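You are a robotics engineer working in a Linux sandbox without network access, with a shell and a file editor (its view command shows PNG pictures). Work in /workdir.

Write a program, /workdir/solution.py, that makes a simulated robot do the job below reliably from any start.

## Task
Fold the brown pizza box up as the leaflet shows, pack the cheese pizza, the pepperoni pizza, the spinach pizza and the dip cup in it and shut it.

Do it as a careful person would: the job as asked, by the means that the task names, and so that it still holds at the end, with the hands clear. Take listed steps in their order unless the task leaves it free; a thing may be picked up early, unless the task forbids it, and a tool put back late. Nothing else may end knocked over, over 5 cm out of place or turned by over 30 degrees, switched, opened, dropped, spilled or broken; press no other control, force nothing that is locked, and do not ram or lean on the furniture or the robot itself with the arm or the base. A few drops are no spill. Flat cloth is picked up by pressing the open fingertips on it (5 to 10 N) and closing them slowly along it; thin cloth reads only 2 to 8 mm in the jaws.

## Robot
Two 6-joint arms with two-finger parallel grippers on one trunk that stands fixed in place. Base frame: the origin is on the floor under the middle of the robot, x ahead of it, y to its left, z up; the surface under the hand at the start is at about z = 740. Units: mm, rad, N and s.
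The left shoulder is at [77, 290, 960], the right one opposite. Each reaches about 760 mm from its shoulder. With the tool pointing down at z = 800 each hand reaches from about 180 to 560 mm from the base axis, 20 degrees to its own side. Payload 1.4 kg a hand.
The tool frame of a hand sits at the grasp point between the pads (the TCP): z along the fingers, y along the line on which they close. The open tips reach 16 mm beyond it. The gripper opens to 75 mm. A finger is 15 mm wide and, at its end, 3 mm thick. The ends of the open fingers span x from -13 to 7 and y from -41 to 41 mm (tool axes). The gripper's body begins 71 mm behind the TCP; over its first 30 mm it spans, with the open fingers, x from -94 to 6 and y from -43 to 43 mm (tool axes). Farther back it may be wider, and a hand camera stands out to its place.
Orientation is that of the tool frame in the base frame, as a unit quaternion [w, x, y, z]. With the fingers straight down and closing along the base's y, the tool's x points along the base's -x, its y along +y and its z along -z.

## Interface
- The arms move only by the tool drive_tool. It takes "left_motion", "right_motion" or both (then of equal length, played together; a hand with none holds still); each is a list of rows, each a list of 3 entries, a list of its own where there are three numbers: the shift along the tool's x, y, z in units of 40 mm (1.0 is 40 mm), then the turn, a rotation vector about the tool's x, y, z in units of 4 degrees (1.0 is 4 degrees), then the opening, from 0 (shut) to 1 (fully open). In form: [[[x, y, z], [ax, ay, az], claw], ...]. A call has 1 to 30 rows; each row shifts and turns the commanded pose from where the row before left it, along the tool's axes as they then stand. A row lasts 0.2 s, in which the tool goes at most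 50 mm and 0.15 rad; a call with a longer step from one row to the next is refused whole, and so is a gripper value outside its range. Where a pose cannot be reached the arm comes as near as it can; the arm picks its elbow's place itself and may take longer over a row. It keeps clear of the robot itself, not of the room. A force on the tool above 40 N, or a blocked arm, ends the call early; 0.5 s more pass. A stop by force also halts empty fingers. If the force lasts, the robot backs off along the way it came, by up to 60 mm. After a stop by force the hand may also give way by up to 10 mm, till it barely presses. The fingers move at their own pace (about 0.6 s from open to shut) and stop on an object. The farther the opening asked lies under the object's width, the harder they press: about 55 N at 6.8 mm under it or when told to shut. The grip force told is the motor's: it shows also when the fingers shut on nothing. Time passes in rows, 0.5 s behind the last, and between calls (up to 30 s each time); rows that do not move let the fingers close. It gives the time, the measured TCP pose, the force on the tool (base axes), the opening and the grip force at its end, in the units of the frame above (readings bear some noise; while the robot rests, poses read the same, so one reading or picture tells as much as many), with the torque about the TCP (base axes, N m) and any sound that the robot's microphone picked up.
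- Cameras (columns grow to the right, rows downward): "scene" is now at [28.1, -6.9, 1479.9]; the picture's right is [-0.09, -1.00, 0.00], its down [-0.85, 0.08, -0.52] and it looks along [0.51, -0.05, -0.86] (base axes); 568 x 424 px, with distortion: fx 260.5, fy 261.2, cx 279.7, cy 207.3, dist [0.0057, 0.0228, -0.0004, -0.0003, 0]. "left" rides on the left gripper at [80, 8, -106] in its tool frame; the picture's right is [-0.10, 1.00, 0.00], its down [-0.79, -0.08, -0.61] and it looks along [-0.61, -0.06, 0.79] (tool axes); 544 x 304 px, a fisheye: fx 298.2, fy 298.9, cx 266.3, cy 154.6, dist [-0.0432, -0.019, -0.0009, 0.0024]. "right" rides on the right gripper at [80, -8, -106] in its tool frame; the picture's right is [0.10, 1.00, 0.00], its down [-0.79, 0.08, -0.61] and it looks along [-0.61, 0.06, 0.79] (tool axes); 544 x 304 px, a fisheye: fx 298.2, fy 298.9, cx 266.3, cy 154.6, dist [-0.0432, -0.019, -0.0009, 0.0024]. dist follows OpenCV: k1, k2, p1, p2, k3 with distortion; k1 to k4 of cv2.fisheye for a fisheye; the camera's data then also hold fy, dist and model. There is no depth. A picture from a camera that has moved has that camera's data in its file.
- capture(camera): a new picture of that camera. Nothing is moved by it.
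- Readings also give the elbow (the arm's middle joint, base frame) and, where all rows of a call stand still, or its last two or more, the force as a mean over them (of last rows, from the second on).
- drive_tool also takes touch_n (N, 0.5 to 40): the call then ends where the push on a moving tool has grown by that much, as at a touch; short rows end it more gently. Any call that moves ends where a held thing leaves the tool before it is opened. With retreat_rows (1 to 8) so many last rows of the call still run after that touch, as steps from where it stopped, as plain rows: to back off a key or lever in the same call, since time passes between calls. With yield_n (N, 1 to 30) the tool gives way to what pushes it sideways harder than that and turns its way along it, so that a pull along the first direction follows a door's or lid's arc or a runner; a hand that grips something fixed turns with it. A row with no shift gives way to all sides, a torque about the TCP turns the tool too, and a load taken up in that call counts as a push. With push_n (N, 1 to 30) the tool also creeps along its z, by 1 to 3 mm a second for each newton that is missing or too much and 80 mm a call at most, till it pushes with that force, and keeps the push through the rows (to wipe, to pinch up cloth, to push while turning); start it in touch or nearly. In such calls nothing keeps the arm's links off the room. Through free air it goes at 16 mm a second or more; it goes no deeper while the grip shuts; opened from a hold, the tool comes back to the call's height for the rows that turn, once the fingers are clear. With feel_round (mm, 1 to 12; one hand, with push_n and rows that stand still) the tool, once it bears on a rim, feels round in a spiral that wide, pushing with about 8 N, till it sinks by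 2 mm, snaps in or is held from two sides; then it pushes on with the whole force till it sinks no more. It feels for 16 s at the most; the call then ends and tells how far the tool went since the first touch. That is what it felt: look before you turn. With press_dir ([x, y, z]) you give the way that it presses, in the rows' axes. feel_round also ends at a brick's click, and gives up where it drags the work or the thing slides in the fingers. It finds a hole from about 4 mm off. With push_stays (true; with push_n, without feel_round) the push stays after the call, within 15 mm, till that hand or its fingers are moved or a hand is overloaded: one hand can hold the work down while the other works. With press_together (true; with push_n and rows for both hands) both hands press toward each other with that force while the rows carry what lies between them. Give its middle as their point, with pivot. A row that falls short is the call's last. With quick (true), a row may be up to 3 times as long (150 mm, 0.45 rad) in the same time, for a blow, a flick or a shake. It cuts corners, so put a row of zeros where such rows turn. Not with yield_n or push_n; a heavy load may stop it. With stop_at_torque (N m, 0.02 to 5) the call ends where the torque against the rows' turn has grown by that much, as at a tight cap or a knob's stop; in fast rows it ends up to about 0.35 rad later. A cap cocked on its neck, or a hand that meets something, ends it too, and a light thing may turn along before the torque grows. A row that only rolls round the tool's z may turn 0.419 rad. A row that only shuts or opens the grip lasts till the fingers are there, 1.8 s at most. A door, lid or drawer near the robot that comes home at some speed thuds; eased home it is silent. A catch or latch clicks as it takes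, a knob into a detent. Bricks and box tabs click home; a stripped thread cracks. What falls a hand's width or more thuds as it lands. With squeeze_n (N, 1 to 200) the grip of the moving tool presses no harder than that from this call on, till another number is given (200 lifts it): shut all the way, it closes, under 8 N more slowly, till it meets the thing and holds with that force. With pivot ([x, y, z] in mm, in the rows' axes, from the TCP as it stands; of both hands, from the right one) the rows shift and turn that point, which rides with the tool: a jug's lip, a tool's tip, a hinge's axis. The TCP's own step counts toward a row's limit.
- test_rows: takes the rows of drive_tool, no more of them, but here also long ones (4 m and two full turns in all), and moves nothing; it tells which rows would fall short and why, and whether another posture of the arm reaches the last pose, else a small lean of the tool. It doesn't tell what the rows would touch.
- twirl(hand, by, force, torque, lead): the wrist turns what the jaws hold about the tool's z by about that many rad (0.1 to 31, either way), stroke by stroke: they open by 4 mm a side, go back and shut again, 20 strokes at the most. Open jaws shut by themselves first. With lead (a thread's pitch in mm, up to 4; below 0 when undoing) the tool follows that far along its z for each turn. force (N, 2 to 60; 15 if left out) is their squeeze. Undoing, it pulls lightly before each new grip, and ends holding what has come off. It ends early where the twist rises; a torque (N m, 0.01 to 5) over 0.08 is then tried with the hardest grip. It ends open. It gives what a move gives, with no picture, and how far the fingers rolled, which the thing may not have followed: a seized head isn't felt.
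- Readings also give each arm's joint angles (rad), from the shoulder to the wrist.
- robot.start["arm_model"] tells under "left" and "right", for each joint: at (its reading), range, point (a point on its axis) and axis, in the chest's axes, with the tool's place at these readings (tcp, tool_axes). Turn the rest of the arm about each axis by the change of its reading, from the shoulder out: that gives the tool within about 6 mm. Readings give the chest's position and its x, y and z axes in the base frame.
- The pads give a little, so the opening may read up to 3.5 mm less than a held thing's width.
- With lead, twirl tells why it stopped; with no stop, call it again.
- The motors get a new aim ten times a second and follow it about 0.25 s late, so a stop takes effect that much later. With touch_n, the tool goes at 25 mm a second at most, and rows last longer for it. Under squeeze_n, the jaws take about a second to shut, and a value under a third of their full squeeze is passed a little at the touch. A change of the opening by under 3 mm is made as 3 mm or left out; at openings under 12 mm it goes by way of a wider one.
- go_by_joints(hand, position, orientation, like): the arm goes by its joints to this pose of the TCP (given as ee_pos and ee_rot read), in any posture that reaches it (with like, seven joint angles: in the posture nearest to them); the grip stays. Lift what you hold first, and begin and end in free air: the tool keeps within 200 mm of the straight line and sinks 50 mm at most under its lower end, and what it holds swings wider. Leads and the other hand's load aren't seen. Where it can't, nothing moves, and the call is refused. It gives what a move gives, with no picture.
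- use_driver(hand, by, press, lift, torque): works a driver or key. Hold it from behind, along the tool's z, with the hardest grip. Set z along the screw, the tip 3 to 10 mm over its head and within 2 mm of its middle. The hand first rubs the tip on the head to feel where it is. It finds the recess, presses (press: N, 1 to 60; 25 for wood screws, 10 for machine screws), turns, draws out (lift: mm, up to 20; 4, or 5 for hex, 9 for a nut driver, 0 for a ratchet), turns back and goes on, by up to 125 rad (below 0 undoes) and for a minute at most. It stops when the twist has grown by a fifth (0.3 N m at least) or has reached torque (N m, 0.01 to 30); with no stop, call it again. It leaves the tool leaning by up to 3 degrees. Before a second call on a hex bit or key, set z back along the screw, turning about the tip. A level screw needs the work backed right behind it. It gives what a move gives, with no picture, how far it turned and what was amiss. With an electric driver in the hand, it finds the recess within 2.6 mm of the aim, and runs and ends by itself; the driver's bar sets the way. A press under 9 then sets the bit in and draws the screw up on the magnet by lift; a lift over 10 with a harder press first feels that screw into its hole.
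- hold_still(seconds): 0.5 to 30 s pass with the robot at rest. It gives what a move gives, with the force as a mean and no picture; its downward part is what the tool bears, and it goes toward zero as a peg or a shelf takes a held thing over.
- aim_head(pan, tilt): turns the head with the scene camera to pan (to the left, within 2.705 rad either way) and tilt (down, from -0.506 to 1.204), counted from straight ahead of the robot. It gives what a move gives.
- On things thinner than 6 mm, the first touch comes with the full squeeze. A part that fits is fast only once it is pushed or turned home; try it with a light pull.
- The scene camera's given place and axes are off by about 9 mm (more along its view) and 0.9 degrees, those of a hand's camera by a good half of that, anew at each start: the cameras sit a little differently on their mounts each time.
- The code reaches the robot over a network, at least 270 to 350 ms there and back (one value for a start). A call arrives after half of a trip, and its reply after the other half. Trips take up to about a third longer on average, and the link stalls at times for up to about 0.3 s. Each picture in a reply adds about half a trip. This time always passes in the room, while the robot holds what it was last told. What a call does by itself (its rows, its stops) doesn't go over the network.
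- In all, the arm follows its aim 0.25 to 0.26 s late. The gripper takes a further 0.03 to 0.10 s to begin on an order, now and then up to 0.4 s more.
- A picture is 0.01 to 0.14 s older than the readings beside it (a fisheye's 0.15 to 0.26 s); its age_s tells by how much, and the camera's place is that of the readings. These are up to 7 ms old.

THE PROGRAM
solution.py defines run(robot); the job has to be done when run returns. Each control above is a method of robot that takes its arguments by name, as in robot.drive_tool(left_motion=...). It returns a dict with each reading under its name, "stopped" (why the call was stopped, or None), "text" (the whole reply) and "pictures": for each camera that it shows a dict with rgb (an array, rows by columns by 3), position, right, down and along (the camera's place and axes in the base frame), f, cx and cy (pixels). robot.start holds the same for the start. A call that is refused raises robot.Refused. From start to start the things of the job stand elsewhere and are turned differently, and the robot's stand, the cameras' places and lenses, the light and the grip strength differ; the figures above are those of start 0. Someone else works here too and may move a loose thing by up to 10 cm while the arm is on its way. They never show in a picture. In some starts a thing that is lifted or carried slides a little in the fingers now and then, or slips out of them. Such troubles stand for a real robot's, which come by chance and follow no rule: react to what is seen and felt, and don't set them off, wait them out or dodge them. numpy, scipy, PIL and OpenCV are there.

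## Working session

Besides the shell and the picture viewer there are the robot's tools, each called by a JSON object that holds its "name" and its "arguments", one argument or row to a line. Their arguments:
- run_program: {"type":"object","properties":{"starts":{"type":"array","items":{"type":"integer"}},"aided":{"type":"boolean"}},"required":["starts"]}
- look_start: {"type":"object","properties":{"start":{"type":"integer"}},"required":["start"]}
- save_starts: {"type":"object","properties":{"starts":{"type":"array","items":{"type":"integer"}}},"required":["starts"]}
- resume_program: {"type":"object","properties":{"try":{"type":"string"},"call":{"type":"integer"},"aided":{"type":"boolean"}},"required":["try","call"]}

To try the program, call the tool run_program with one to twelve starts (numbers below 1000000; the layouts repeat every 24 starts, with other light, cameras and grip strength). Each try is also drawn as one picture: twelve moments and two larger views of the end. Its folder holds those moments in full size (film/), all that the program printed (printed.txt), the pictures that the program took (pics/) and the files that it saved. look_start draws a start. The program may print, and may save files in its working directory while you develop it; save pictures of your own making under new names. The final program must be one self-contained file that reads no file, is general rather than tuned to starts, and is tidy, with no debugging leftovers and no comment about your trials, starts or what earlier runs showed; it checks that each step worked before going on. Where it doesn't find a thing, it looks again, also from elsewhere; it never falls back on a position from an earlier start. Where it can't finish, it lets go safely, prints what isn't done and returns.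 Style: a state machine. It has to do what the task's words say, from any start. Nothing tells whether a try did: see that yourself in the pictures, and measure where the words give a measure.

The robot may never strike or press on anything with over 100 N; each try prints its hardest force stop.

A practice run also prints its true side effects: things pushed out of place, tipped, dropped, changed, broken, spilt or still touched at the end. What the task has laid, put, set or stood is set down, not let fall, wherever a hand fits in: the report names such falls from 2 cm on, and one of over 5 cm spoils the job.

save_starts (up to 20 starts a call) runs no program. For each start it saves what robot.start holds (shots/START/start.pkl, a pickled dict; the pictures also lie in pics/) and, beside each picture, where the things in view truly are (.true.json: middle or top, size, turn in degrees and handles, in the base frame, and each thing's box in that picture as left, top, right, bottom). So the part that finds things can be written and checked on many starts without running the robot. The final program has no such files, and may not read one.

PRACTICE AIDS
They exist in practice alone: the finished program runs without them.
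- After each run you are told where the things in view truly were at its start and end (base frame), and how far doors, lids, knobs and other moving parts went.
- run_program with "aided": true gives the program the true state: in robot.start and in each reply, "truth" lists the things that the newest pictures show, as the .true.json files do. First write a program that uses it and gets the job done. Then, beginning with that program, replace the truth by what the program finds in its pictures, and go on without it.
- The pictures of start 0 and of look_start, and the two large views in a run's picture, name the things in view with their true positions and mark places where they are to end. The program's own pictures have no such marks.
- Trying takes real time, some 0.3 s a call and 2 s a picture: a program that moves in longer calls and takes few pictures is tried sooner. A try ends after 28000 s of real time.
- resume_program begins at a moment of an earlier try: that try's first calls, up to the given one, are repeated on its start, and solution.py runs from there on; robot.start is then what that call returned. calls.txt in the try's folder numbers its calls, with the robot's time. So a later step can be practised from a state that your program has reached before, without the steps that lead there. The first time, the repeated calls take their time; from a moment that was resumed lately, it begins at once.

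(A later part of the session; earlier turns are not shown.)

```bash
cd /workdir; cat src/a_geometry.py src/b_arm.py src/c_box.py
```

```text
"""Folds the brown pizza box up, packs three pizzas and the dip cup in it and shuts it. Units: mm, N, degrees unless named rad."""
import itertools
import re
from collections import Counter
from dataclasses import dataclass, field, replace
from functools import cached_property

import cv2
import numpy as np
from scipy.spatial.distance import cdist
from scipy.spatial.transform import Rotation

X, Y, Z = np.eye(3)
HANDS = ('left', 'right')
TABLE = 740.
BOARD = 12.


class Trouble(Exception):
    """A step did not go as it should."""


class NoRoom(Trouble):
    """A step cannot be done where the box stands."""


def V(*values):
    return np.array(values, float)


def norm(v):
    return np.linalg.norm(v, axis=-1)


def unit(v):
    v = np.asarray(v, float)
    return v / (norm(v)[..., None] + 1e-12)


def spin(axis, rad):
    """Rotation matrices about one axis, for an angle or an array of angles."""
    x, y, z = unit(axis)
    k = V([0, -z, y], [z, 0, -x], [-y, x, 0])
    rad = np.asarray(rad, float)[..., None, None]
    return np.eye(3) + np.sin(rad) * k + (1 - np.cos(rad)) * (k @ k)


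def rot(axis, degrees):
    return spin(axis, np.radians(degrees))


def rotvec(R):
    return Rotation.from_matrix(R).as_rotvec()


def rotmat(w):
    return Rotation.from_rotvec(w).as_matrix()


def apply(R, v):
    return (R @ np.asarray(v, float)[..., None])[..., 0]


def frame(z, x):
    """Axes with z as given and x as near to the given x as can be."""
    z = unit(z)
    x = unit(x - z * np.dot(x, z))
    return np.c_[x, np.cross(z, x), z]


# ---------------------------------------------------------------- the arms' geometry

WRIST = V(-44, 0, -166)                          # where the last two joint axes meet, in tool axes
TIPS = V(2, 0, 16)                               # the end of the shut fingers
PADS = V(1, 0, 10)                               # the middle of what they hold
STIFFNESS = V(290, 400, 260, 20, 18, 8)          # of the joints, N m / rad
LOWEST = np.radians([-150, -88, 22, -88, -88, -118])
HIGHEST = np.radians([150, 118, 175, 88, 88, 118])


class Arm:
    """Closed-form kinematics of one arm. Joints: swing, shoulder, elbow, wrist pitch, wrist tilt, roll (rad); all take arrays."""
    UPPER, FORE, DROP, BEND = 264., 252.2, 74., np.radians(13.77)

    def __init__(self, side):
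        self.side = side
        self.base = V(60, 300 * side, 960)

    def links(self, q):
        """Axes of the upper arm, forearm, wrist link and tool, and the places of shoulder, elbow, wrist pitch, wrist and TCP."""
        q = np.moveaxis(np.asarray(q, float), -1, 0)
        swing = spin(Z, q[0])
        upper, fore, drop = (swing @ spin(Y, a) for a in (q[1], q[1] + q[2] - self.BEND, q[1] + q[2] + q[3]))
        tool = drop @ spin(X, q[4]) @ spin(Z, q[5])
        shoulder = self.base + 20 * swing[..., 0]
        elbow = shoulder + self.UPPER * upper[..., 2]
        pitch = elbow + self.FORE * fore[..., 2]
        wrist = pitch + self.DROP * drop[..., 2]
        return (upper, fore, drop, tool), (shoulder, elbow, pitch, wrist, wrist - tool @ WRIST)

    def pose(self, q):
        axes, places = self.links(q)
        return places[4], axes[3]

    def joints(self, p, R):
        """Joint angles for a pose of the TCP; NaN where it is too far."""
        w = p + R @ WRIST - self.base
        swing = np.arctan2(w[..., 1], w[..., 0])
        M = spin(Z, -swing) @ R
        pitch = np.arctan2(M[..., 0, 2], M[..., 2, 2]) % (2 * np.pi)
        out, up = np.hypot(w[..., 0], w[..., 1]) - 20 - self.DROP * np.sin(pitch), w[..., 2] - self.DROP * np.cos(pitch)
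        c = (out ** 2 + up ** 2 - self.UPPER ** 2 - self.FORE ** 2) / (2 * self.UPPER * self.FORE)
        bend = np.arccos(np.where(abs(c) <= 1, c, np.nan))
        shoulder = np.arctan2(out, up) - np.arctan2(self.FORE * np.sin(bend), self.UPPER + self.FORE * np.cos(bend))
        elbow = bend + self.BEND
        return np.stack([swing, shoulder, elbow, pitch - shoulder - elbow, -np.arcsin(np.clip(M[..., 1, 2], -1, 1)),
                         np.arctan2(M[..., 1, 0], M[..., 1, 1])], -1)

    def jacobian(self, q, point):
        """How a point of the tool moves (mm) and how the tool turns (rad) for each rad of each joint."""
        (upper, _, drop, tool), (shoulder, elbow, pitch, wrist, _) = self.links(q)
        axes = np.array([Z, upper[:, 1], upper[:, 1], upper[:, 1], drop[:, 0], tool[:, 2]])
        return np.r_[np.cross(axes, point - np.array([self.base, shoulder, elbow, pitch, wrist, wrist])).T, axes.T]

    def balls(self, q, grip, table):
        """Centres and radii of the balls in a table like GUARD."""
        (_, fore, drop, tool), (_, _, pitch, wrist, tcp) = self.links(q)
        link = np.tile(table[:, 0].astype(int), 2)
        half = table[:, 1:4] + np.multiply.outer(grip, table[:, 5])[..., None] * Y
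        axes, origins = np.stack([tool, drop, fore], -3), np.stack([tcp, wrist, pitch], -2)
        return origins[..., link, :] + apply(axes[..., link, :, :], np.concatenate([half, half * [1, -1, 1]], -2)), np.tile(table[:, 4], 2)


# Pairs of balls, left and right of a link (0 tool, 1 wrist link, 2 forearm): link, x, y, z, radius, more y with open fingers.
# GUARD is what the robot keeps clear of itself, HULL what must not touch the room; HULL leaves out the fingers' ENDS.
GUARD = V([0, -16, 3, 5, 6, 37], [0, -9, 21, -21, 4, 37], [0, 1, 28, -61, 4, 37], [0, -87, 22, -58, 11, 36], [0, -94, 19, -83, 6, 5],
          [0, -20, 41, -96, 4, 0], [0, -46, 0, -156, 31, 2], [0, 89, 0, -131, 8, 0], [0, 86, 7, -108, 5, 0], [0, 28, 10, -117, 2, 0],
          [1, -74, 7, 7, 25, 0], [1, -12, 5, -34, 35, 0], [1, 16, 18, -4, 12, 0], [1, -71, 4, -21, 28, 0],
          [2, 1, 6, 4, 43, 0], [2, 21, 17, -4, 26, 0], [2, 12, 6, -46, 23, 0], [2, -18, 0, -41, 40, 0], [2, -28, 0, -104, 34, 0],
          [2, -33, 7, -150, 33, 0], [2, -47, 36, -210, 53, 0], [2, -3, 30, -252, 49, 0])
HULL = V([0, -20, 4, -12, 3, 37], [0, -27, 5, -22, 5, 37], [0, -36, 6, -32, 5, 37], [0, -45, 8, -42, 5, 37], [0, -56, 9, -49, 6, 37],
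         [0, -67, 10, -55, 6, 35], [0, -78, 11, -61, 6, 32], [0, -88, 12, -66, 7, 28], [0, 0, 4, -12, 6, 37], [0, -1, 7, -24, 6, 37],
         [0, 0, 12, -37, 6, 37], [0, 0, 18, -50, 7, 37], [0, -2, 26, -65, 8, 20], [0, -16, 9, -30, 6, 37], [0, -22, 15, -48, 7, 37],
         [0, -40, 18, -60, 7, 37], [0, -85, 35, -82, 10, 0], [0, -64, 35, -82, 10, 0], [0, -44, 35, -82, 10, 0], [0, -23, 35, -82, 10, 0],
         [0, -3, 35, -82, 10, 0], [0, -85, 12, -82, 10, 0], [0, -3, 12, -82, 10, 0], [0, -44, 10, -120, 28, 0], [0, 80, 12, -108, 24, 0],
         [0, 40, 10, -108, 14, 0], *GUARD[10:19])
ENDS = V([0, 0, 2, 11, 6, 37], [0, -10, 2, 4, 6, 37])


def joined(*parts):
    """Several sets of balls as one."""
    return np.concatenate([centres for centres, _ in parts], -2), np.concatenate([np.broadcast_to(radii, centres.shape[-2]) for centres, radii in parts])


def gap(a, b):
    """The least gap between the balls a (with any leading axes) and all of the balls b."""
    distances = cdist(a[0].reshape(-1, 3), b[0].reshape(-1, 3)) - np.broadcast_to(b[1], b[0].shape[:-1]).ravel()
    return (distances.min(1, initial=999).reshape(a[0].shape[:-1]) - a[1]).min(-1)


def body_gap(balls):
    """The least gap to the plate that carries the arms and to their mounts."""
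    (x, y, z), radii = np.moveaxis(balls[0], -1, 0), balls[1]
    plate = np.hypot(np.maximum(x - 164, 0), np.maximum(abs(z - 831) - 37, 0))
    mounts = np.hypot(np.maximum(np.hypot(x - 60, abs(y) - 300) - 69, 0), np.maximum(abs(z - 930) - 60, 0))
    return (np.minimum(plate, mounts) - radii).min(-1)


def plumb(way, tool_way=X, tip=TIPS):
    """Tool axes that put this point of the tool straight below the wrist, with that axis of the tool toward that way."""
    return frame(-Z, way) @ frame(tip - WRIST, tool_way).T


def slack(q):
    """Degrees left to the nearest joint limit; very negative out of reach."""
    return np.nan_to_num(np.degrees(np.minimum(q - LOWEST, HIGHEST - q).min(-1)), nan=-999)


# ---------------------------------------------------------------- the box

CARD = 3.


def mirrored(half):
    return half + [(-x, y) for x, y in half[::-1]]


def blank():
    """The panels: parent, a point of the crease, the way out from it, outline. Flat, from the base's middle, y toward the lid."""
    panels = {'base': (None, (0, 0), (0, 1), mirrored([(91.5, -96.6), (91.5, 96.6)])),
              'front wall': ('base', (0, -96.6), (0, -1), mirrored([(93, -144.5), (93, -96.6)])),
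              'wall top': ('front wall', (0, -144.5), (0, -1), mirrored([(89, -151.5), (89, -144.5)])),
              'inner wall': ('wall top', (0, -151.5), (0, -1), mirrored([(86.4, -195.7), (89, -151.5)])),
              'back wall': ('base', (0, 96.6), (0, 1), mirrored([(92, 96.6), (92, 144.4)])),
              'lid': ('back wall', (0, 144.4), (0, 1), mirrored([(87, 144.4), (87, 327.7)])),
              'flap': ('lid', (0, 327.7), (0, 1), mirrored([(82.5, 327.7), (70.7, 367)]))}
    for end, sign in (('near ', -1), ('far ', 1)):
        for name, parent, at, out, outline in (
                ('side', 'base', (91.5, 0), (1, 0), [(91.5, -93), (140, -93), (140, 93), (91.5, 93)]),
                ('front ear', end + 'side', (0, -93), (0, -1), [(94.5, -151.7), (128, -151.7), (138, -131), (138, -93), (94.5, -93)]),
                ('back ear', end + 'side', (0, 93), (0, 1), [(94.5, 93), (138, 93), (138, 130), (128, 148), (94.5, 148)]),
                ('tab', 'inner wall', (0, -195.7), (0, -1), [(34, -198.7), (66, -198.7), (68, -195.7), (32, -195.7)]),
                ('wing', 'lid', (87, 0), (1, 0), [(87, 150), (97, 152), (108, 161), (119, 177), (127.7, 198), (127.7, 304.5), (87, 321.3)])):
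            panels[end + name] = (parent, (sign * at[0], at[1]), (sign * out[0], out[1]), [(sign * x, y) for x, y in outline[::sign]])
    return {name: (parent, V(*at, 0), V(*out, 0), V(*outline)) for name, (parent, at, out, outline) in panels.items()}


PANELS = blank()
NAMES = list(PANELS)


def within(name, flat):
    """Which of the flat points lie on that panel."""
    corners = PANELS[name][3]
    sides = np.roll(corners, -1, 0) - corners
    inward = sides[:, ::-1] * [-1, 1]
    return (flat[..., :2] @ inward.T > (corners * inward).sum(1)).all(-1)


def borders(pitch=4.):
    """Points along the panels' borders: panel, place, direction, outward normal, and whether it is a cut edge."""
    rows = []
    for i, name in enumerate(NAMES):
        corners = PANELS[name][3]
        for a, b in zip(corners, np.roll(corners, -1, 0)):
            t, n = unit(b - a), int(norm(b - a) / pitch)
            rows += [(i, *(a + (b - a) * (k + .5) / n), 0, *t, 0, t[1], -t[0], 0) for k in range(n)]
    rows = np.array(rows)
    cut = ~np.any([within(name, rows[:, 1:4] + .3 * rows[:, 7:]) for name in NAMES], 0)
    return rows[:, 0].astype(int), rows[:, 1:4], rows[:, 4:7], rows[:, 7:], cut


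class Box:
    """Where the box's base lies and how far each crease is folded. Its x points away from the robot, its y to the lid."""
    OWNER, POINT, ALONG, OUT, CUT = borders()

    def __init__(self, x, y, yaw, lid_side, angles=None):
        self.centre, self.yaw, self.lid_side = V(x, y, TABLE), yaw, lid_side
        self.angles = dict(angles or dict.fromkeys(NAMES, 0.))

    @staticmethod
    def range_of(name):
        return -35 if name.endswith(('ear', 'flap')) else 0, 95 if 'wall' in name else 125

    def moved(self, x, y, yaw):
        return Box(x, y, yaw, self.lid_side, self.angles)

    def folded(self, angles):
        return Box(*self.centre[:2], self.yaw, self.lid_side, {**self.angles, **angles})

    @property
    def axes(self):
        return rot(Z, self.yaw) * [1, self.lid_side, 1]

    def at(self, x, y, z=0.):
        return self.centre + self.axes @ V(x, y, z)

    def holds(self, point):
        return (abs((point - self.centre) @ self.axes)[:2] < 72).all()

    def folds(self, names):
        return sum(self.angles[name] for name in names)

    @cached_property
    def frames(self):
        """For each panel the axes and origin that take it from the flat blank to its place."""
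        frames = {None: (self.axes, self.centre + Z * CARD / 2)}
        for name, (parent, at, out, _) in PANELS.items():
            (R, origin), fold = frames[parent], rot(np.cross(out, Z), self.angles[name])
            frames[name] = (R @ fold, origin + R @ (at - fold @ at))
        return [frames[name] for name in NAMES]

    def place(self, name, flat):
        """Where a point of a panel is; flat z counts from the card's middle toward the box's inside."""
        R, origin = self.frames[NAMES.index(name)]
        return origin + R @ flat

    def ways(self, name):
        """A panel's way out from its crease, and its normal toward the box's inside."""
        R = self.frames[NAMES.index(name)][0]
        return R @ PANELS[name][2], R[:, 2]

    @cached_property
    def rim(self):
        """The border points in place, with their direction, outward normal and their panel's normal."""
        R, origin = (np.array(part)[self.OWNER] for part in zip(*self.frames))
        return apply(R, self.POINT) + origin, apply(R, self.ALONG), apply(R, self.OUT), R[:, :, 2]

    def carried(self, names):
        """Which border points move with the creases of these panels."""
        moves = {None: False}
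        for name, (parent, *_) in PANELS.items():
            moves[name] = name in names or moves[parent]
        return np.array([moves[name] for name in NAMES])[self.OWNER]

    @cached_property
    def balls(self):
        """Small balls all over the panels that stand up."""
        points = [self.rim[0][::2]]
        for (R, origin), (*_, corners) in zip(self.frames, PANELS.values()):
            grid = np.stack(np.meshgrid(*(np.arange(a + 12, b, 24) for a, b in zip(corners.min(0), corners.max(0)))), -1)
            points.append(origin + grid.reshape(-1, 2) @ R[:, :2].T)
        points = np.concatenate(points)
        return np.r_[[self.centre], points[points[:, 2] > TABLE + 5]], 2.

    def hits(self, eye, points, owners):
        """The share of the way from the eye to each point at which that ray first meets a panel other than the point's owner."""
        share = np.full(points.shape[:-1], np.inf)
        for i, (R, origin) in enumerate(self.frames):
            start, ray = (eye - origin) @ R, (points - eye) @ R
            k = -start[2] / np.where(abs(ray[..., 2]) < 1e-6, 1e-6, ray[..., 2])
            met = within(NAMES[i], start + ray * k[..., None]) & (k > 0) & (owners != i)
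            share = np.where(met, np.minimum(share, k), share)
        return share
```

```bash
cd /workdir; cat src/d_vision.py src/d_wares.py
```

```text
# ---------------------------------------------------------------- pictures

def sample(image, uv):
    """An image's values at a row or a table of places."""
    uv = np.asarray(uv, np.float32)
    if uv.ndim == 2:
        return sample(image, np.r_[uv, [(0, 0)]][None])[0, :-1]
    return cv2.remap(image, uv[..., 0], uv[..., 1], cv2.INTER_LINEAR, borderMode=cv2.BORDER_REPLICATE)


def is_green(log_rgb):
    red, green, blue = np.moveaxis(log_rgb, -1, 0)
    return (green - red > .11) & (green - blue > .05)


class View:
    """A picture with its camera's place and lens."""

    def __init__(self, picture):
        self.rgb = picture['rgb']
        self.p = V(*picture['position'])
        self.R = Rotation.from_matrix(np.c_[picture['right'], picture['down'], picture['along']]).as_matrix()
        self.f, self.c = V(picture['f'], picture.get('fy', picture['f'])), V(picture['cx'], picture['cy'])
        self.dist, self.fisheye = V(*picture.get('dist', [0] * 5)), picture.get('model') == 'fisheye'
        rgb = cv2.GaussianBlur(self.rgb.astype(np.float32), (0, 0), .7) + 6
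        self.brown, light = (rgb[..., 0] - rgb[..., 1]) / cv2.GaussianBlur(rgb[..., :2].mean(2), (0, 0), 4), np.log(rgb.mean(2))
        black = ((rgb.max(2) < 81) & (np.ptp(rgb, axis=2) < 14)).astype(np.uint8)
        self.hidden = cv2.dilate(cv2.morphologyEx(black, cv2.MORPH_OPEN, np.ones((4, 4))), np.ones((7, 7))).astype(np.float32)
        self.card = np.clip(self.brown * 8 - .2, -1, 1) * (1 - self.hidden)
        down, right = np.gradient(light)
        self.grain = cv2.GaussianBlur(np.dstack([right ** 2, 2 * right * down, down ** 2]), (0, 0), 1.5 if self.fisheye else .7)

    def pixels(self, points):
        """Pixels of points given in the camera's axes."""
        k, xy = self.dist, points[..., :2]
        if self.fisheye:
            r = norm(xy) + 1e-9
            angle = np.minimum(np.arctan2(r, points[..., 2]), 1.45)
            return xy * (angle * np.polyval([*k[3::-1], 1], angle ** 2) / r)[..., None] * self.f + self.c
        xy = xy / np.maximum(points[..., 2:], 1e-3)
        r2 = (xy ** 2).sum(-1)[..., None]
        slant = 2 * xy * (xy @ k[3:1:-1])[..., None] + r2 * k[3:1:-1]
        return (xy * np.polyval([k[4], k[1], k[0], 1], r2) + slant) * self.f + self.c

    def project(self, points):
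        return self.pixels((points - self.p) @ self.R)

    def rays(self, uv):
        K = V([self.f[0], 0, self.c[0]], [0, self.f[1], self.c[1]], [0, 0, 1])
        undo = cv2.fisheye.undistortPoints if self.fisheye else cv2.undistortPoints
        xy = undo(np.asarray(uv, float).reshape(-1, 1, 2), K, self.dist[:4] if self.fisheye else self.dist)[:, 0]
        return unit(np.c_[xy, np.ones(len(xy))]) @ self.R.T

    def shows(self, points, margin=4):
        uv = self.project(points)
        ahead = unit(points - self.p) @ self.R[:, 2] > .3
        return ahead & (uv > margin).all(-1) & (uv < V(*self.rgb.shape[1::-1]) - 1 - margin).all(-1)

    @cached_property
    def table_colour(self):
        shown = np.log(self.rgb + 12.)
        green = is_green(shown)
        return np.median(shown[green] if green.any() else shown[0], 0)

    def colours(self, points):
        """Redness, blueness and brightness at these points: logarithms, counted from those of the table."""
        shown = np.log(sample(self.rgb, self.project(points)) + 12.) - self.table_colour
        return (shown @ V([1, 0, 0], [-1, -1, 1], [0, 1, 0])).astype(np.float32)

    def outline(self, box, wanted=True):
        """Of the wanted border points, those in view: their indices, where the card's colour ends, outward normals in the picture,
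        and whether card lies behind them. A cut face in view is dark, so the colour ends short of it."""
        index = np.flatnonzero(wanted & self.shows(box.rim[0]))
        point, along, out, normal = (part[index] for part in box.rim)
        ray = unit(point - self.p)
        away = unit(np.cross(along, ray))
        away *= np.sign((away * out).sum(1))[:, None]
        face = np.sign((away * normal).sum(1)) * np.where(box.CUT[index] & ((out * ray).sum(1) < 0), -.5, 1)
        point = point + normal * face[:, None] * CARD / 2
        uv = self.project(point)
        across = unit(self.project(point + along) - uv)[:, ::-1] * [1, -1]
        across *= np.sign((across * (self.project(point + away) - uv)).sum(1))[:, None]
        before, *behind = box.hits(self.p, point + V(0, 1.5, 5)[:, None, None] * away, box.OWNER[index])
        seen = (before > .985) & (abs((along * ray).sum(1)) < .95) & (sample(self.hidden, uv) == 0)
        return index[seen], point[seen], across[seen], np.isfinite(behind).any(0)[seen]

    def match(self, box, moving):
        """How well the box explains the picture: by the card that it covers, and by the moving cut edges,
        which show as a row of flutes where they face the camera and else as a line."""
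        point, _, out, _ = box.rim
        uv, mask = self.project(point), np.zeros(self.card.shape, np.uint8)
        for i in range(len(NAMES)):
            cv2.fillPoly(mask, [(uv[box.OWNER == i] * 8).round().astype(np.int32)], 1, shift=3)
        index, _, across, _ = self.outline(box, box.CUT & moving)
        fluted = (out * unit(self.p - point)).sum(1)[index, None] > .4
        u, v = np.moveaxis([across, np.where(fluted & self.fisheye, across[:, ::-1] * [1, -1], across)], -1, 0)
        sharp = np.sqrt(abs((sample(self.grain, uv[index]) * np.dstack([u * u, u * v, v * v])).sum(-1)))
        cell = norm(box.centre - self.p) / self.f[0] / 4
        return self.card[mask > 0].sum() * cell ** 2 + (np.minimum(sharp / .08, 1.5) - .4).mean(0).sum()

    def steps(self, uv, across, reach):
        """How far along each normal the step from card to table lies, whether there is one, and whether the ground would show one."""
        offsets = np.arange(-reach - 2, reach + 2.1, .5)
        line = uv[:, None] + across[:, None] * offsets[:, None]
        brown = np.mean([sample(self.brown, line + along * (across[:, None, ::-1] * [1, -1])) for along in (-2.5, 0, 2.5)], 0)
        offsets = offsets[4:-4]
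        step = (brown[:, :-8] - brown[:, 8:]) * (sample(self.hidden, line[:, 4:-4]) == 0) * (brown[:, :-8] > 0)
        best = (step * (1 - .3 * (offsets / reach) ** 2)).argmax(1)
        top = step[np.arange(len(best)), best]
        weight = np.maximum(step - .6 * top[:, None], 0) * (abs(offsets - offsets[best][:, None]) < 3)
        found = (top > .13) & (best > 0) & (best < len(offsets) - 1)
        return (weight * offsets).sum(1) / (weight.sum(1) + 1e-9), found, found | (abs(brown[:, -1]) > .13)

    def register(self, box, doubt, skip=(), reaches=(32, 20, 12, 7, 4, 3)):
        """Moves the camera, within the covariance doubt (mm, degrees), till the box's outline, but for the panels to skip,
        lies on the picture's. Gives the share of the outline that does, the camera's move and the doubt that is left."""
        p0, R0, move, prior = self.p, self.R, np.zeros(6), np.linalg.inv(doubt)
        for reach in reaches:
            _, point, across, backed = self.outline(box, ~box.carried(skip))
            point, across = point[~backed], across[~backed]
            if len(point) < 20:
                return 0., move, doubt
            offset, found, telling = self.steps(self.project(point), across, reach)
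            goal = self.project(point) + across * offset[:, None]

            def miss(p, R):
                return ((self.pixels((point - p) @ R) - goal) * across).sum(1)

            for scale in np.maximum(reach * V(.6, .3, .2, .12), .5):
                error = miss(self.p, self.R)
                J = np.c_[(*(miss(self.p + axis, self.R) - error for axis in np.eye(3)),
                           *(10 * (miss(self.p, rot(axis, .1) @ self.R) - error) for axis in np.eye(3)))]
                weight = found / (1 + (error / scale) ** 2) ** 2 / (4 * scale ** 2)
                known = J.T @ (J * weight[:, None]) + prior
                move = move - np.linalg.solve(known, J.T @ (weight * error) + prior @ move)
                self.p, self.R = p0 + move[:3], rotmat(np.radians(move[3:])) @ R0
        return (found & (abs(error) < 1.4)).sum() / max(telling.sum(), 20), move, np.linalg.inv(known)

    def camera_shift(self, p, R):
        """How far (tool axes) a hand's camera sits from its given place, from the open fingers' tips in its picture."""
        tips, seen = p + V([6, -39.5, 16], [6, 39.5, 16]) @ R.T, []
        for u, v in self.project(tips).round().astype(int):
            crop = cv2.resize(self.rgb[v - 22:v + 30, u - 26:u + 26].max(2), None, fx=4, fy=4, interpolation=cv2.INTER_CUBIC)
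            finger, ground = np.percentile(crop[-40:], 8), np.percentile(crop[:100], 30)
            if ground - finger < 35:
                return None
            _, label, stats, _ = cv2.connectedComponentsWithStats((crop < .55 * finger + .45 * ground).astype(np.uint8))
            rows, columns = np.nonzero(label == 1 + stats[1:, cv2.CC_STAT_AREA].argmax())
            apex = columns[rows < rows.min() + 10]
            if rows.min() < 8 or np.ptp(apex) > 44:
                return None
            seen.append((u - 26.5 + (apex.mean() + .5) / 4, v - 22.5 + rows.min() / 4))
        across = [np.eye(3) - np.outer(ray, ray) for ray in self.rays(seen)]
        return R.T @ (np.linalg.solve(sum(across), sum(A @ tip for A, tip in zip(across, tips))) - self.p)


def fold_to_fit(views, guesses, names, spreads=(25, 12, 6, 3, 1.5)):
    """The box, bred from the guesses by changing the named creases, that best explains the views."""
    chance, moving = np.random.default_rng(0), guesses[0].carried(names)
    angles = np.array([[box.angles[name] for name in names] for box in guesses])
    least, most = np.array([Box.range_of(name) for name in names]).T

    def rated(tried):
        box = guesses[0].folded(dict(zip(names, tried)))
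        odd = np.minimum(abs(tried - angles) / 6, 4).sum(1).min() + 100 * (box.rim[0][:, 2].min() < TABLE - 3)
        return sum(view.match(box, moving) * (1 if view.fisheye else .5) for view in views) - odd, tried, box

    pool = [rated(tried) for tried in angles]
    for spread in spreads:
        for parent in itertools.islice(itertools.cycle(pool[:]), 24 * len(names) + 8):
            turns = chance.normal(0, spread, len(names)) * (chance.random(len(names)) < 1.7 / len(names))
            pool.append(rated(np.clip(parent[1] + turns, least, most)))
        pool = sorted(pool, key=lambda entry: -entry[0])[:4]
    return pool[0][2]


class Plan:
    """The table from above, as a picture shows it."""
    CELL = 4.
    CORNER = V(100, -860)
    GRID = np.stack(np.meshgrid(np.arange(100, 1000, CELL), np.arange(-860, 860, CELL), [TABLE], indexing='ij'), -1)[:, :, 0]

    def __init__(self, view):
        self.view = view
        uv = view.project(self.GRID)
        self.rgb = sample(view.rgb, uv).astype(np.float32) + 6
        red, green, blue = np.moveaxis(np.log(self.rgb), -1, 0)
        self.green = is_green(np.log(self.rgb))
        self.card = (red - green > .06) & (red - blue > .3)

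    def cells(self, points):
        """Row and column of points, with fractions."""
        return (points[..., :2] - self.CORNER) / self.CELL

    def shadow(self, box):
        """The cells that the box covers in the picture."""
        mask, eye = np.zeros(self.green.shape, np.uint8), self.view.p
        for (R, origin), (*_, corners) in zip(box.frames, PANELS.values()):
            ray = origin + corners @ R[:, :2].T - eye
            ground = eye + ray * (TABLE - eye[2]) / ray[:, 2:]
            cv2.fillPoly(mask, [(self.cells(ground)[:, ::-1] * 8).round().astype(np.int32)], 1, shift=3)
        return mask

    def search(self, boxes, span):
        """Of these boxes, each shifted by up to span, the one that best fits the card on the table."""
        evidence, n, best = self.card.astype(np.float32) - self.green, int(span / self.CELL), (-np.inf, None)
        for box in boxes:
            inside = self.shadow(box)
            pattern = (inside - 1.5 * (cv2.dilate(inside, np.ones((9, 9))) - inside)).astype(np.float32)
            x, y, w, h = cv2.boundingRect((pattern != 0).astype(np.uint8))
            score = cv2.matchTemplate(np.pad(evidence, n)[y:y + h + 2 * n, x:x + w + 2 * n], pattern[y:y + h, x:x + w], cv2.TM_CCORR)
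            shift = (V(*np.unravel_index(score.argmax(), score.shape)) - n) * self.CELL
            best = max(best, (score.max(), box.moved(*(box.centre[:2] + shift), box.yaw)), key=lambda pair: pair[0])
        return best[1]

    def table_edge(self):
        """The x of the table top's near edge."""
        bright = self.rgb[..., 1] > .7 * np.percentile(self.rgb[..., 1][self.green], 30)
        top = cv2.morphologyEx((self.green & bright).astype(np.uint8), cv2.MORPH_OPEN, np.ones((3, 9)))[:, abs(self.GRID[0, :, 1]) < 520]
        return self.CORNER[0] + (np.percentile(top.argmax(0)[top.any(0)], 30) - .5) * self.CELL

    def things(self, box, edge, size):
        """The cells of whatever else than the box is on the table and at least so many cells wide."""
        x, y = self.GRID[..., 0], self.GRID[..., 1]
        things = ~self.green & (cv2.dilate(self.shadow(box), np.ones((5, 5))) == 0) & (x > edge + 12) & (abs(y) < 700)
        return cv2.morphologyEx(things.astype(np.uint8), cv2.MORPH_OPEN, np.ones((size, size)))

    def leaflet(self, box):
        """For each column, the least x of the leaflet's foot there and close by."""
        cells = cv2.dilate(self.things(box, 540, 31), np.ones((17, 17))) & self.things(box, 540, 4)
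        cells = cv2.dilate(cells, np.ones((1, 17)))
        return np.where(cells.any(0), self.GRID[cells.argmax(0), 0, 0], 1000)

    def room(self, box, edge):
        """For each cell, the distance to the nearest thing on the table other than the box."""
        return cv2.distanceTransform(1 - self.things(box, edge, 4), cv2.DIST_L2, 5) * self.CELL

    def boards(self, box, edge, feet):
        """Points all over what is on the table near these places."""
        cells = self.GRID[::3, ::3][self.things(box, edge, 9)[::3, ::3] > 0]
        return cells[cdist(cells, feet).min(1) < 80] if len(feet) else cells[:0]


# ---------------------------------------------------------------- the things to be packed

CIRCLE = rot(Z, np.arange(0, 360, 7.5))[:, :, 0]


@dataclass(frozen=True)
class Thing:
    """A round thing with a disc on its top, a pizza's sauce or the cup's lid. Its colours are those of the middle, the disc's rim,
    what is next to that and what is round about, each as redness, blueness, brightness and unevenness."""
    name: str
    width: float
    height: float
    disc: float         # the disc's radius
    level: float        # its height over the foot
    contrast: tuple     # weights of redness, blueness and brightness that set it off
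    colours: tuple
    leeway: float       # how badly its colours may fit

    def balls(self, middle):
        """Balls all round its side, for any leading axes of its middle."""
        return middle[..., None, :] + CIRCLE[::6] * (self.width - self.height) / 2, np.full(8, self.height / 2 + 1)


def pizza(topping, leeway, *colours):
    return Thing(topping + ' pizza', 55, 17, 22.3, 15, (1, -.2, -.3), (*colours, (.45, -.15, 0, .15)), leeway)


THINGS = (pizza('cheese', 60, (.51, -.26, .37, .1), (.8, -.36, -.13, .08), (.67, -.23, 0, .06)),
          pizza('pepperoni', 60, (.92, -.15, -.32, .17), (.89, -.21, -.24, .11), (.68, -.2, -.07, .07)),
          pizza('spinach', 30, (.35, -.33, .1, .12), (.72, -.33, -.13, .1), (.63, -.22, 0, .07)),
          Thing('dip cup', 46, 20, 23, 20, (0, .7, .4), ((.25, .25, .47, .01), (.29, .22, .45, .03), (.4, .09, .15, .08), (.4, -.1, -.05, .15)), 22))


def sightings(view, level=27., cell=2.5):
    """For each thing the places at that level, likeliest first, where a view shows its colours."""
    grid = np.stack(np.meshgrid(np.arange(150, 900, cell), np.arange(-780, 780, cell), [TABLE + level], indexing='ij'), -1)[:, :, 0]
    shown, radius, rings = view.colours(grid), np.hypot(*np.mgrid[-15:16, -15:16]) * cell, []
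    shown = cv2.GaussianBlur(shown, (0, 0), 2.4 / cell) if view.fisheye else shown
    for inner, outer in ((0, 12), (18, 22), (23, 27), (32, 37)):
        ring = ((radius >= inner) & (radius < outer)).astype(np.float32)
        mean, square = (cv2.filter2D(image, -1, ring / ring.sum()) for image in (shown, shown[..., 0] ** 2))
        rings.append(np.dstack([mean, np.sqrt(abs(square - mean[..., 0] ** 2))]))
    leeway = V([.05, .12, .07, .04], [.07, .12, .09, .04], [.05, .05, .07, .03], [.2, .07, .15, .15])
    misfits, found, around = {}, {}, np.ones((25, 25))
    for thing in THINGS:
        off = np.stack(rings, 2) - thing.colours
        misfits[thing] = (((off - off[:, :, :3].mean(2, keepdims=True) * [.3, .3, .7, 0]) / leeway) ** 2).sum((2, 3))
    best = cv2.erode(np.min(list(misfits.values()), 0), around)
    for thing, misfit in misfits.items():
        likely = (misfit == cv2.erode(misfit, around)) & (misfit < best + 6) & (misfit < thing.leeway) & view.shows(grid, 8)
        found[thing] = grid[likely][np.argsort((2 * misfit - best)[likely])]
    return found


def locate(view, thing, top):
    """The middle of a thing's foot, from a close view of its disc near that place; None if there is no such disc.
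    The disc's size tells whether the thing stands on a board or on the table."""
    radii, radius = np.arange(15, 32, .5), thing.disc
    for reach in (6, 4, 2.5):
        tint = cv2.GaussianBlur(view.colours(top + CIRCLE[:, None] * radii[:, None]) @ V(*thing.contrast), (5, 1), 0)
        fall = (tint[:, :-4] - tint[:, 4:]) * (abs(radii[2:-2] - radius) < reach)
        edges, weight, terms = radii[2:-2][fall.argmax(1)], np.clip(fall.max(1), 1e-3, .2), np.c_[CIRCLE[:, :2], np.ones(len(CIRCLE))]
        fit = V(0, 0, radius)
        for scale in (4, 2, 1, .7):
            trust = weight / (1 + ((terms @ fit - edges) / scale) ** 2)
            fit = np.linalg.lstsq(terms * trust[:, None], edges * trust, rcond=None)[0]
        top, radius = top + V(*fit[:2], 0), fit[2]
    share = (abs(terms @ fit - edges) < 1.2).mean()
    ray = top - view.p
    height = view.p[2] + ray[2] * thing.disc / radius - thing.level - TABLE
    say('disc', thing.name, round(share, 2), round(radius, 2), round(height, 1))
    if share < .55 or not -15 < height < 27:
        return None
    ground = TABLE + BOARD * (height > BOARD / 2)
    return view.p + ray * (ground + thing.level - view.p[2]) / ray[2] - thing.level * Z
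```

```bash
cd /workdir; cat src/e_rig.py
```

```text
# ---------------------------------------------------------------- the robot

@dataclass(frozen=True)
class Aim:
    """Where a point of the tool is truly to be, how the tool is to stand, its opening, the force that the point is to exert
    and the most that the jaws may press. A springy force is one that goes with the card's stiffness."""
    point: np.ndarray
    R: np.ndarray
    grip: float = 0.
    tip: np.ndarray = field(default_factory=TIPS.copy)
    force: np.ndarray = field(default_factory=V(0, 0, 0).copy)
    squeeze: float = 25.
    springy: bool = False

    def but(self, **changes):
        return replace(self, **changes)

    def shifted(self, by, **changes):
        return replace(self, point=self.point + by, **changes)

    def by_tip(self, tip):
        """The same pose, told by another point of the tool."""
        return replace(self, point=self.point + self.R @ (tip - self.tip), tip=tip)

    def towards(self, other, share):
        mix = lambda a, b: a + (b - a) * share
        return Aim(mix(self.point, other.point), rotmat(rotvec(other.R @ self.R.T) * share) @ self.R, mix(self.grip, other.grip),
                   mix(self.tip, other.tip), mix(self.force, other.force), other.squeeze, other.springy)


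class Hand:
    """One arm with what is known of its errors: joints (6, degrees), place (3) and the camera's turn on its mount (3)."""

    def __init__(self, name, start):
        self.name = name
        self.arm = Arm(1 if name == 'left' else -1)
        self.errors = np.zeros(12)
        self.read(start)
        self.lens, (p, R) = View(start['pictures'][name]), self.arm.pose(self.q)
        self.mount = R.T @ (self.lens.p - p), R.T @ self.lens.R
        self.shift, self.cargo = np.zeros(3), None
        self.sent, self.aim = self.q, self.now(grip=1.)

    def read(self, reply):
        if self.name + '_ee_pos' in reply:
            R = Rotation.from_quat(np.roll(reply[self.name + '_ee_rot'], -1)).as_matrix()
            self.q = self.arm.joints(V(*reply[self.name + '_ee_pos']), R)
            self.force, self.width = V(*reply[self.name + '_force']), reply[self.name + '_width']

    def revise(self, errors):
        """Takes on new errors; the aim is then where the same command truly leads."""
        q = self.joints(self.aim.point, self.aim.R, self.aim.tip)
        self.errors = errors
        p, R = self.true_pose(q)
        self.aim = self.aim.but(point=p + R @ self.aim.tip, R=R)

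    def true_pose(self, q):
        p, R = self.arm.pose(q + np.radians(self.errors[:6]))
        return p + self.errors[6:9], R

    def now(self, tip=TIPS, grip=None):
        """Where the hand truly is."""
        p, R = self.true_pose(self.q)
        return Aim(p + R @ tip, R, self.aim.grip if grip is None else grip, tip)

    def joints(self, point, R, tip):
        """The readings at which the tool truly stands so."""
        return self.arm.joints(point - R @ tip - self.errors[6:9], R) - np.radians(self.errors[:6])

    def command(self, aim):
        """The joints to ask for: beyond the aim by as much as they give way under its force."""
        q = self.joints(aim.point, aim.R, aim.tip)
        return q + aim.force @ self.arm.jacobian(q, aim.point)[:3] / 1000 / STIFFNESS

    def load(self):
        """The force that the steered point exerts, from how far the joints give way."""
        friction = V(.5, 1.5, 1.2, .14, .12, .07)
        levers = self.arm.jacobian(self.q, self.now(self.aim.tip).point)[:3].T / 1000
        return np.linalg.lstsq(levers / friction[:, None], STIFFNESS * (self.sent - self.q) / friction, rcond=None)[0]

    def balls(self, q, grip, table):
        """The balls of GUARD, where the robot takes them to be, or those of another table, where they truly are."""
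        grip = self.cargo.width / 75 if self.cargo else grip
        if table is GUARD:
            return self.arm.balls(q, grip, table)
        centres, radii = self.arm.balls(q + np.radians(self.errors[:6]), grip, table)
        return centres + self.errors[6:9], radii

    def ends(self, q, grip):
        """The balls of the fingertips and of what they hold."""
        p, R = self.true_pose(q)
        return joined(self.balls(q, grip, ENDS), *[self.cargo.balls(p + R @ PADS)] if self.cargo else [])

    def sweep(self, aims):
        """What the robot keeps clear for this hand through these aims."""
        balls = [self.balls(q, aim.grip, GUARD) for aim in aims for q in (self.command(aim), self.joints(aim.point, aim.R, aim.tip))]
        return np.array([centres for centres, _ in balls]), balls[0][1]

    def place_camera(self, view):
        """Sets a view of this hand where its camera truly is; gives how it depends on the errors."""
        q = self.arm.joints(*self.carrier(view))
        p, R = self.true_pose(q)
        R = R @ rotmat(np.radians(self.errors[9:]))
        view.p, view.R = p + R @ (self.mount[0] + self.shift), R @ self.mount[1]
        by_joints = self.arm.jacobian(q, view.p) * np.repeat([np.pi / 180, 1], 3)[:, None]
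        return np.c_[by_joints, np.eye(6, 3), np.r_[np.radians(np.cross(R.T, view.p - p).T), R]]

    def carrier(self, view):
        """The pose that the tool read when a view was taken."""
        R = view.given[1] @ self.mount[1].T
        return view.given[0] - R @ self.mount[0], R

    def camera_shift(self, view):
        view.p, view.R = view.given
        shift = view.camera_shift(*self.carrier(view))
        self.place_camera(view)
        return shift


class Rig:
    """Moves the hands and takes pictures. Each picture of the box refines, in one Kalman filter, the errors of both arms (12 each),
    those of the scene camera (6) and the box's place (3)."""

    def __init__(self, robot):
        self.robot = robot
        self.hands = [Hand(name, robot.start) for name in HANDS]
        self.box, self.clicks = None, 0
        self.table_edge, self.leaflet = 200., np.full(Plan.GRID.shape[1], 600.)
        self.boards, self.feet, self.outcomes = np.zeros((0, 3)), {}, [{}]
        self.forget()

    def forget(self):
        """Starts the filter anew."""
        self.doubt = np.diag(np.r_[np.tile([.7, 1, 1.2, 2.5, 2.5, 2.5, 7, 6, 4, .4, .4, .4], 2), 9, 9, 10, .8, .8, .8, 0, 0, 0] ** 2)
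        self.scene_errors = np.zeros(6)
        for hand in self.hands:
            hand.revise(np.zeros(12))

    def other(self, hand):
        return self.hands[1 - self.hands.index(hand)]

    def note(self, reply):
        for hand in self.hands:
            hand.read(reply)
        self.clicks += str(reply.get('heard')).count('click')
        return reply

    def expect(self, names, *outcomes):
        """Notes how these creases may stand after the next step, if not as now. The last outcome is the most in the way."""
        self.outcomes = [dict(zip(names, angles)) for angles in ([self.box.angles[name] for name in names], *outcomes)]

    def assume(self):
        self.box = self.box and self.box.folded(self.outcomes[-1])

    # Motion

    def play(self, paths, still=0, **options):
        """Plays equally long lists of (joints, opening), one for each hand that moves. The robot stops where card that lay
        between the fingers leaves them; that matters only to a hand that carries."""
        if min(slack(q) for path in paths.values() for q, _ in path) < -21:
            raise Trouble('a pose is out of reach')
        rows, steps = {hand: [] for hand in paths}, []
        for index, step in enumerate(zip(*(path + path[-1:] * still for path in paths.values()))):
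            ends = [hand.arm.pose(np.array([hand.sent, q])) for hand, (q, _) in zip(paths, step)]
            n = int(max(max(norm(p[1] - p[0]) / 45, norm(rotvec(R[0].T @ R[1])) / .14) for p, R in ends)) + 1
            steps += [index] * n
            for hand, (q, grip) in zip(paths, step):
                p, R = hand.arm.pose(np.linspace(hand.sent, q, n + 1))
                rows[hand] += [[(R[k].T @ (p[k + 1] - p[k]) / 40).round(9).tolist(), (np.degrees(rotvec(R[k].T @ R[k + 1])) / 4).round(9).tolist(),
                                float(np.clip(grip, 0, 1))] for k in range(n)]
                hand.sent = q
        for first in range(0, len(steps), 30):
            reply = self.note(self.robot.drive_tool(**{hand.name + '_motion': part[first:first + 30] for hand, part in rows.items()}, **options))
            if reply['stopped'] or 'short' in reply['text']:
                for hand in paths:
                    hand.sent, hand.aim = hand.q, hand.now(grip=hand.width / 75)
                row = re.search(r'row (\d+).*held thing', reply['stopped'] or '')
                if not row or any(hand.cargo for hand in paths):
                    raise Trouble(f'a move ended early: {reply["stopped"] or reply["text"]}')
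                say('goes on after', reply['stopped'])
                rest = {hand: path[min(steps[first + int(row[1]) - 1], len(path) - 1):] for hand, path in paths.items()}
                return self.play(rest, still, **options)

    def follow(self, plans, speed=20., still=1, **options):
        """Takes each hand along straight lines through its aims; speed is in mm a row."""
        paths, last = {hand: [] for hand in plans}, {hand: hand.aim.by_tip(aims[0].tip) for hand, aims in plans.items()}
        for step in zip(*plans.values()):
            n = int(max(max(norm(b.point - a.point) / speed, norm(rotvec(a.R.T @ b.R)) / .12, norm(b.force - a.force) / 4)
                        for a, b in zip(last.values(), step)) - 1e-6) + 1
            for hand, goal in zip(plans, step):
                aims = [last[hand].towards(goal, (k + 1) / n) for k in range(n)]
                paths[hand] += [(hand.command(aim), aim.grip) for aim in aims]
                last[hand] = goal
        self.play(paths, still, **options)
        for hand, aim in last.items():
            hand.aim = aim

    def move(self, hand, *aims, **options):
        self.follow({hand: aims}, **options)

    def wait(self, seconds):
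        self.note(self.robot.hold_still(seconds=seconds))

    def obstacles(self, *boxes):
        """Balls all over the box, as it stands or in each of these states, the boards and the things to be packed."""
        things = [thing.balls(foot + Z * thing.height / 2) for thing, foot in self.feet.items()]
        return joined((self.boards + Z * BOARD / 3, BOARD * 2 / 3), *things, *(box.balls for box in boxes or [self.box] if box))

    def before_leaflet(self, points):
        return np.interp(points[..., 1], Plan.GRID[0, :, 1], self.leaflet) - points[..., 0]

    def clearance(self, hand, q, grip, obstacles, least_slack=1):
        """The least gap of the hand, but for its fingertips, to the robot's body, the table, the leaflet and the obstacles."""
        centres, radii = hull = hand.balls(q, grip, HULL)
        height = centres[..., 2] - TABLE
        leaflet = np.maximum(self.before_leaflet(centres) + .2 * height, height - 300)
        gaps = np.minimum(body_gap(hand.arm.balls(q, grip, GUARD[:19])) - 8, (np.minimum(height, leaflet) - radii).min(-1))
        return np.where(slack(q) > least_slack, np.minimum(gaps, gap(hull, obstacles)), -999)

    def rise(self, hand, aim, height, drift):
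        """Joints on the way from an aim up to that height of the fingertips, and at last aside by the drift.
        The hand draws in where reach ends, and leans where the wrist's range does."""
        climb = max(height - aim.by_tip(TIPS).point[2], 0)
        inward, way, drawn = unit((hand.arm.base - aim.point) * [1, 1, 0]), [], 0
        for share in np.linspace(0, 1, int((climb + norm(drift)) / 20) + 2):
            point = aim.point + share * climb * Z + share ** 2 * drift
            while not (q := hand.joints(point + drawn * inward, aim.R, aim.tip))[2] > LOWEST[2] and drawn < 120:
                drawn += 2
            way.append(np.clip(q, LOWEST + .05 * share, HIGHEST - .05 * share))
        return np.array(way)

    def route(self, hand, goal):
        """The joints of a way through free air to the goal, the index at which the opening changes, and its least gap.
        It tries plain ways first, the lowest first, and then any."""
        other, side, best = self.other(hand), hand.arm.side, (None, 0, -np.inf)
        beside, obstacles, chance = other.balls(other.sent, other.aim.grip, GUARD), self.obstacles(), np.random.default_rng(0)

        def room(way, grip):
            return np.min([self.clearance(hand, way, grip, obstacles, -3), gap(hand.ends(way, grip), obstacles) - 2,
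                           gap(hand.balls(way, grip, GUARD), beside) - 14], 0)

        def room_from_end(way, grip):
            gaps = room(way, grip)
            return (gaps + 5 + max(3 - gaps[0], 0) * np.maximum(1 - np.arange(len(way)) / 4, 0)).min()

        plain = sorted(itertools.product((50, 70, 90, 115, 160, 220, 270), (0, .15, .3, .5)), key=lambda way: way[0] + 400 * way[1])
        for k in range(len(plain) + 250):
            if k < len(plain):
                heights, swing, drifts = plain[k][:1] * 2, plain[k][1], np.zeros((2, 3))
            else:
                heights, swing, drifts = 40 + 240 * chance.random(2) ** 2, chance.random() / 2, chance.normal(0, 60, (2, 3)) * [1, 1, 0]
            up, down = (self.rise(hand, aim, TABLE + height, drift) for aim, height, drift in zip((hand.aim, goal), heights, drifts))
            ends = [q + np.eye(6)[0] * side * np.clip(.8 - side * q[0], 0, swing) for q in (up[-1], down[-1])]
            across = np.r_[np.linspace(up[-1], ends[0], 5), np.linspace(*ends, 24)[1:-1], np.linspace(ends[1], down[-1], 5)]
            if not np.isfinite(across).all():
                continue
            least = min(room(across, goal.grip).min(), hand.ends(across, goal.grip)[0][..., 2].min() - TABLE - 30)
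            if least > best[2] + 1:
                least = min(least, room_from_end(up, hand.aim.grip), room_from_end(down, goal.grip))
            if least > best[2] + 1:
                best = np.r_[up, across[1:-1], down[::-1]], len(up), least
            if best[2] > (7 if k < len(plain) else 3):
                break
        return best

    def travel(self, hand, goal, **options):
        """Goes up, across and down to the goal, gently at both ends."""
        way, turn, least = self.route(hand, goal)
        if least < -3:
            raise Trouble(f'no free way for the {hand.name} hand')
        p, R = hand.arm.pose(way)
        lengths = np.maximum(norm(np.diff(p, axis=0)) / 40, norm(rotvec(R[1:] @ R[:-1].transpose(0, 2, 1))) / .13)
        marks = np.r_[0, np.cumsum(lengths + 1e-6)]
        n = int(marks[-1]) + 4
        steps = np.minimum(np.minimum(np.arange(1, n + 1) / 2, np.arange(n, 0, -1) / 4), 1)
        path = [(V(*(np.interp(at, marks, joint) for joint in way.T)), hand.aim.grip if at < marks[turn - 1] - 1e-3 else goal.grip)
                for at in np.cumsum(steps) / steps.sum() * marks[-1]]
        self.play({hand: path}, still=2, **options)
        hand.aim = goal

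    def park(self, hand, afresh=False):
        """Takes a hand out to its side; afresh also makes the robot's command and this one agree again."""
        goal = Aim(V(300, 550 * hand.arm.side, 940), frame(-Z, -X), 1.)
        if norm(hand.aim.point - goal.point) > 25:
            self.travel(hand, goal)
        if afresh:
            hand.sent = hand.command(goal)
            p, R = hand.arm.pose(hand.sent)
            self.note(self.robot.go_by_joints(hand=hand.name, position=p.tolist(), orientation=np.roll(Rotation.from_matrix(R).as_quat(), 1).tolist()))

    def withdraw(self):
        """Ends whatever the hands were doing: they let go, draw back along their fingers and park."""
        self.assume()
        for hand in sorted(self.hands, key=lambda hand: -hand.aim.force[2]):
            free = hand.now(grip=max(hand.aim.grip, min(hand.width / 75 + .2, 1)))
            ways = [free.shifted(way * 35) for way in (-free.R[:, 2], Z, 0 * Z)]
            hand.cargo = None
            for _ in range(3):
                try:
                    self.move(hand, free, free, next(aim for aim in ways if not slack(hand.command(aim)) < -5), speed=8)
                    self.park(hand, afresh=True)
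                    break
                except (Trouble, self.robot.Refused):
                    free = hand.now()
                    ways = [free.shifted(Z * up) for up in (70, 30, 0)]

    # Pictures

    def view(self, hand=None):
        """A new picture from a hand, or from the scene camera, with how its place depends on the filter's state."""
        name = hand.name if hand else 'scene'
        view = View(self.note(self.robot.capture(camera=name))['pictures'][name])
        view.depends = np.zeros((6, len(self.doubt)))
        if hand:
            first = 12 * self.hands.index(hand)
            view.given = view.p, view.R
            view.depends[:, first:first + 12] = hand.place_camera(view)
        else:
            view.p, view.R = view.p + self.scene_errors[:3], rotmat(np.radians(self.scene_errors[3:])) @ view.R
            view.depends[:, 24:30] = np.eye(6)
        view.noise = np.diag(np.repeat([1.2, .3] if hand else [3, .3], 3) ** 2)
        return view

    def unsettle(self, mm, degrees):
        """Notes that the box may have moved by about so much."""
        self.doubt[30:, 30:] += np.diag(V(mm, mm, degrees) ** 2)

    def fit(self, view, skip=(), least=.6):
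        """Refines the state by a view of the box, but for the panels to skip. Tells whether the box is there as thought."""
        H = view.depends.copy()
        H[:3, 30:] = -np.c_[X, Y, np.radians(np.cross(Z, view.p - self.box.centre))]
        H[5, 32] = -1
        expected, box, place = H @ self.doubt @ H.T + view.noise, self.box, (view.p, view.R)
        far = 2.5 * view.f[0] * (np.sqrt(expected[0, 0] + expected[1, 1]) / (view.p[2] - TABLE) + np.radians(np.sqrt(expected[5, 5])) / 2)
        share, move, left = view.register(box, expected, skip, [r for r in (48, 32, 20, 12, 7, 4, 3) if r <= max(far, 7)])
        view.share = share
        if share < least:
            view.p, view.R = place
            return False
        self.correct(H, expected, move, left)
        turn = rot(Z, self.box.yaw - box.yaw)
        view.p, view.R = self.box.centre + turn @ (view.p - box.centre), turn @ view.R
        return True

    def felt(self, hand, height):
        """Refines the state by a touch of the steered point at a known height."""
        point, H, first = hand.now(hand.aim.tip).point, np.zeros((1, len(self.doubt))), 12 * self.hands.index(hand)
        H[0, first:first + 9] = *np.radians(hand.arm.jacobian(hand.q, point)[2]), *Z
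        if abs(height - point[2]) < 6:
            self.correct(H, H @ self.doubt @ H.T + 1, V(height - point[2]), 0)

    def correct(self, H, expected, found, left):
        gain = self.doubt @ H.T @ np.linalg.inv(expected)
        change = gain @ found
        self.doubt = self.doubt - gain @ (expected - left) @ gain.T
        for hand, part in zip(self.hands, (change[:12], change[12:24])):
            hand.revise(hand.errors + part)
        self.scene_errors = self.scene_errors + change[24:30]
        self.box = self.box.moved(*(self.box.centre[:2] + change[30:32]), self.box.yaw + change[32])
```

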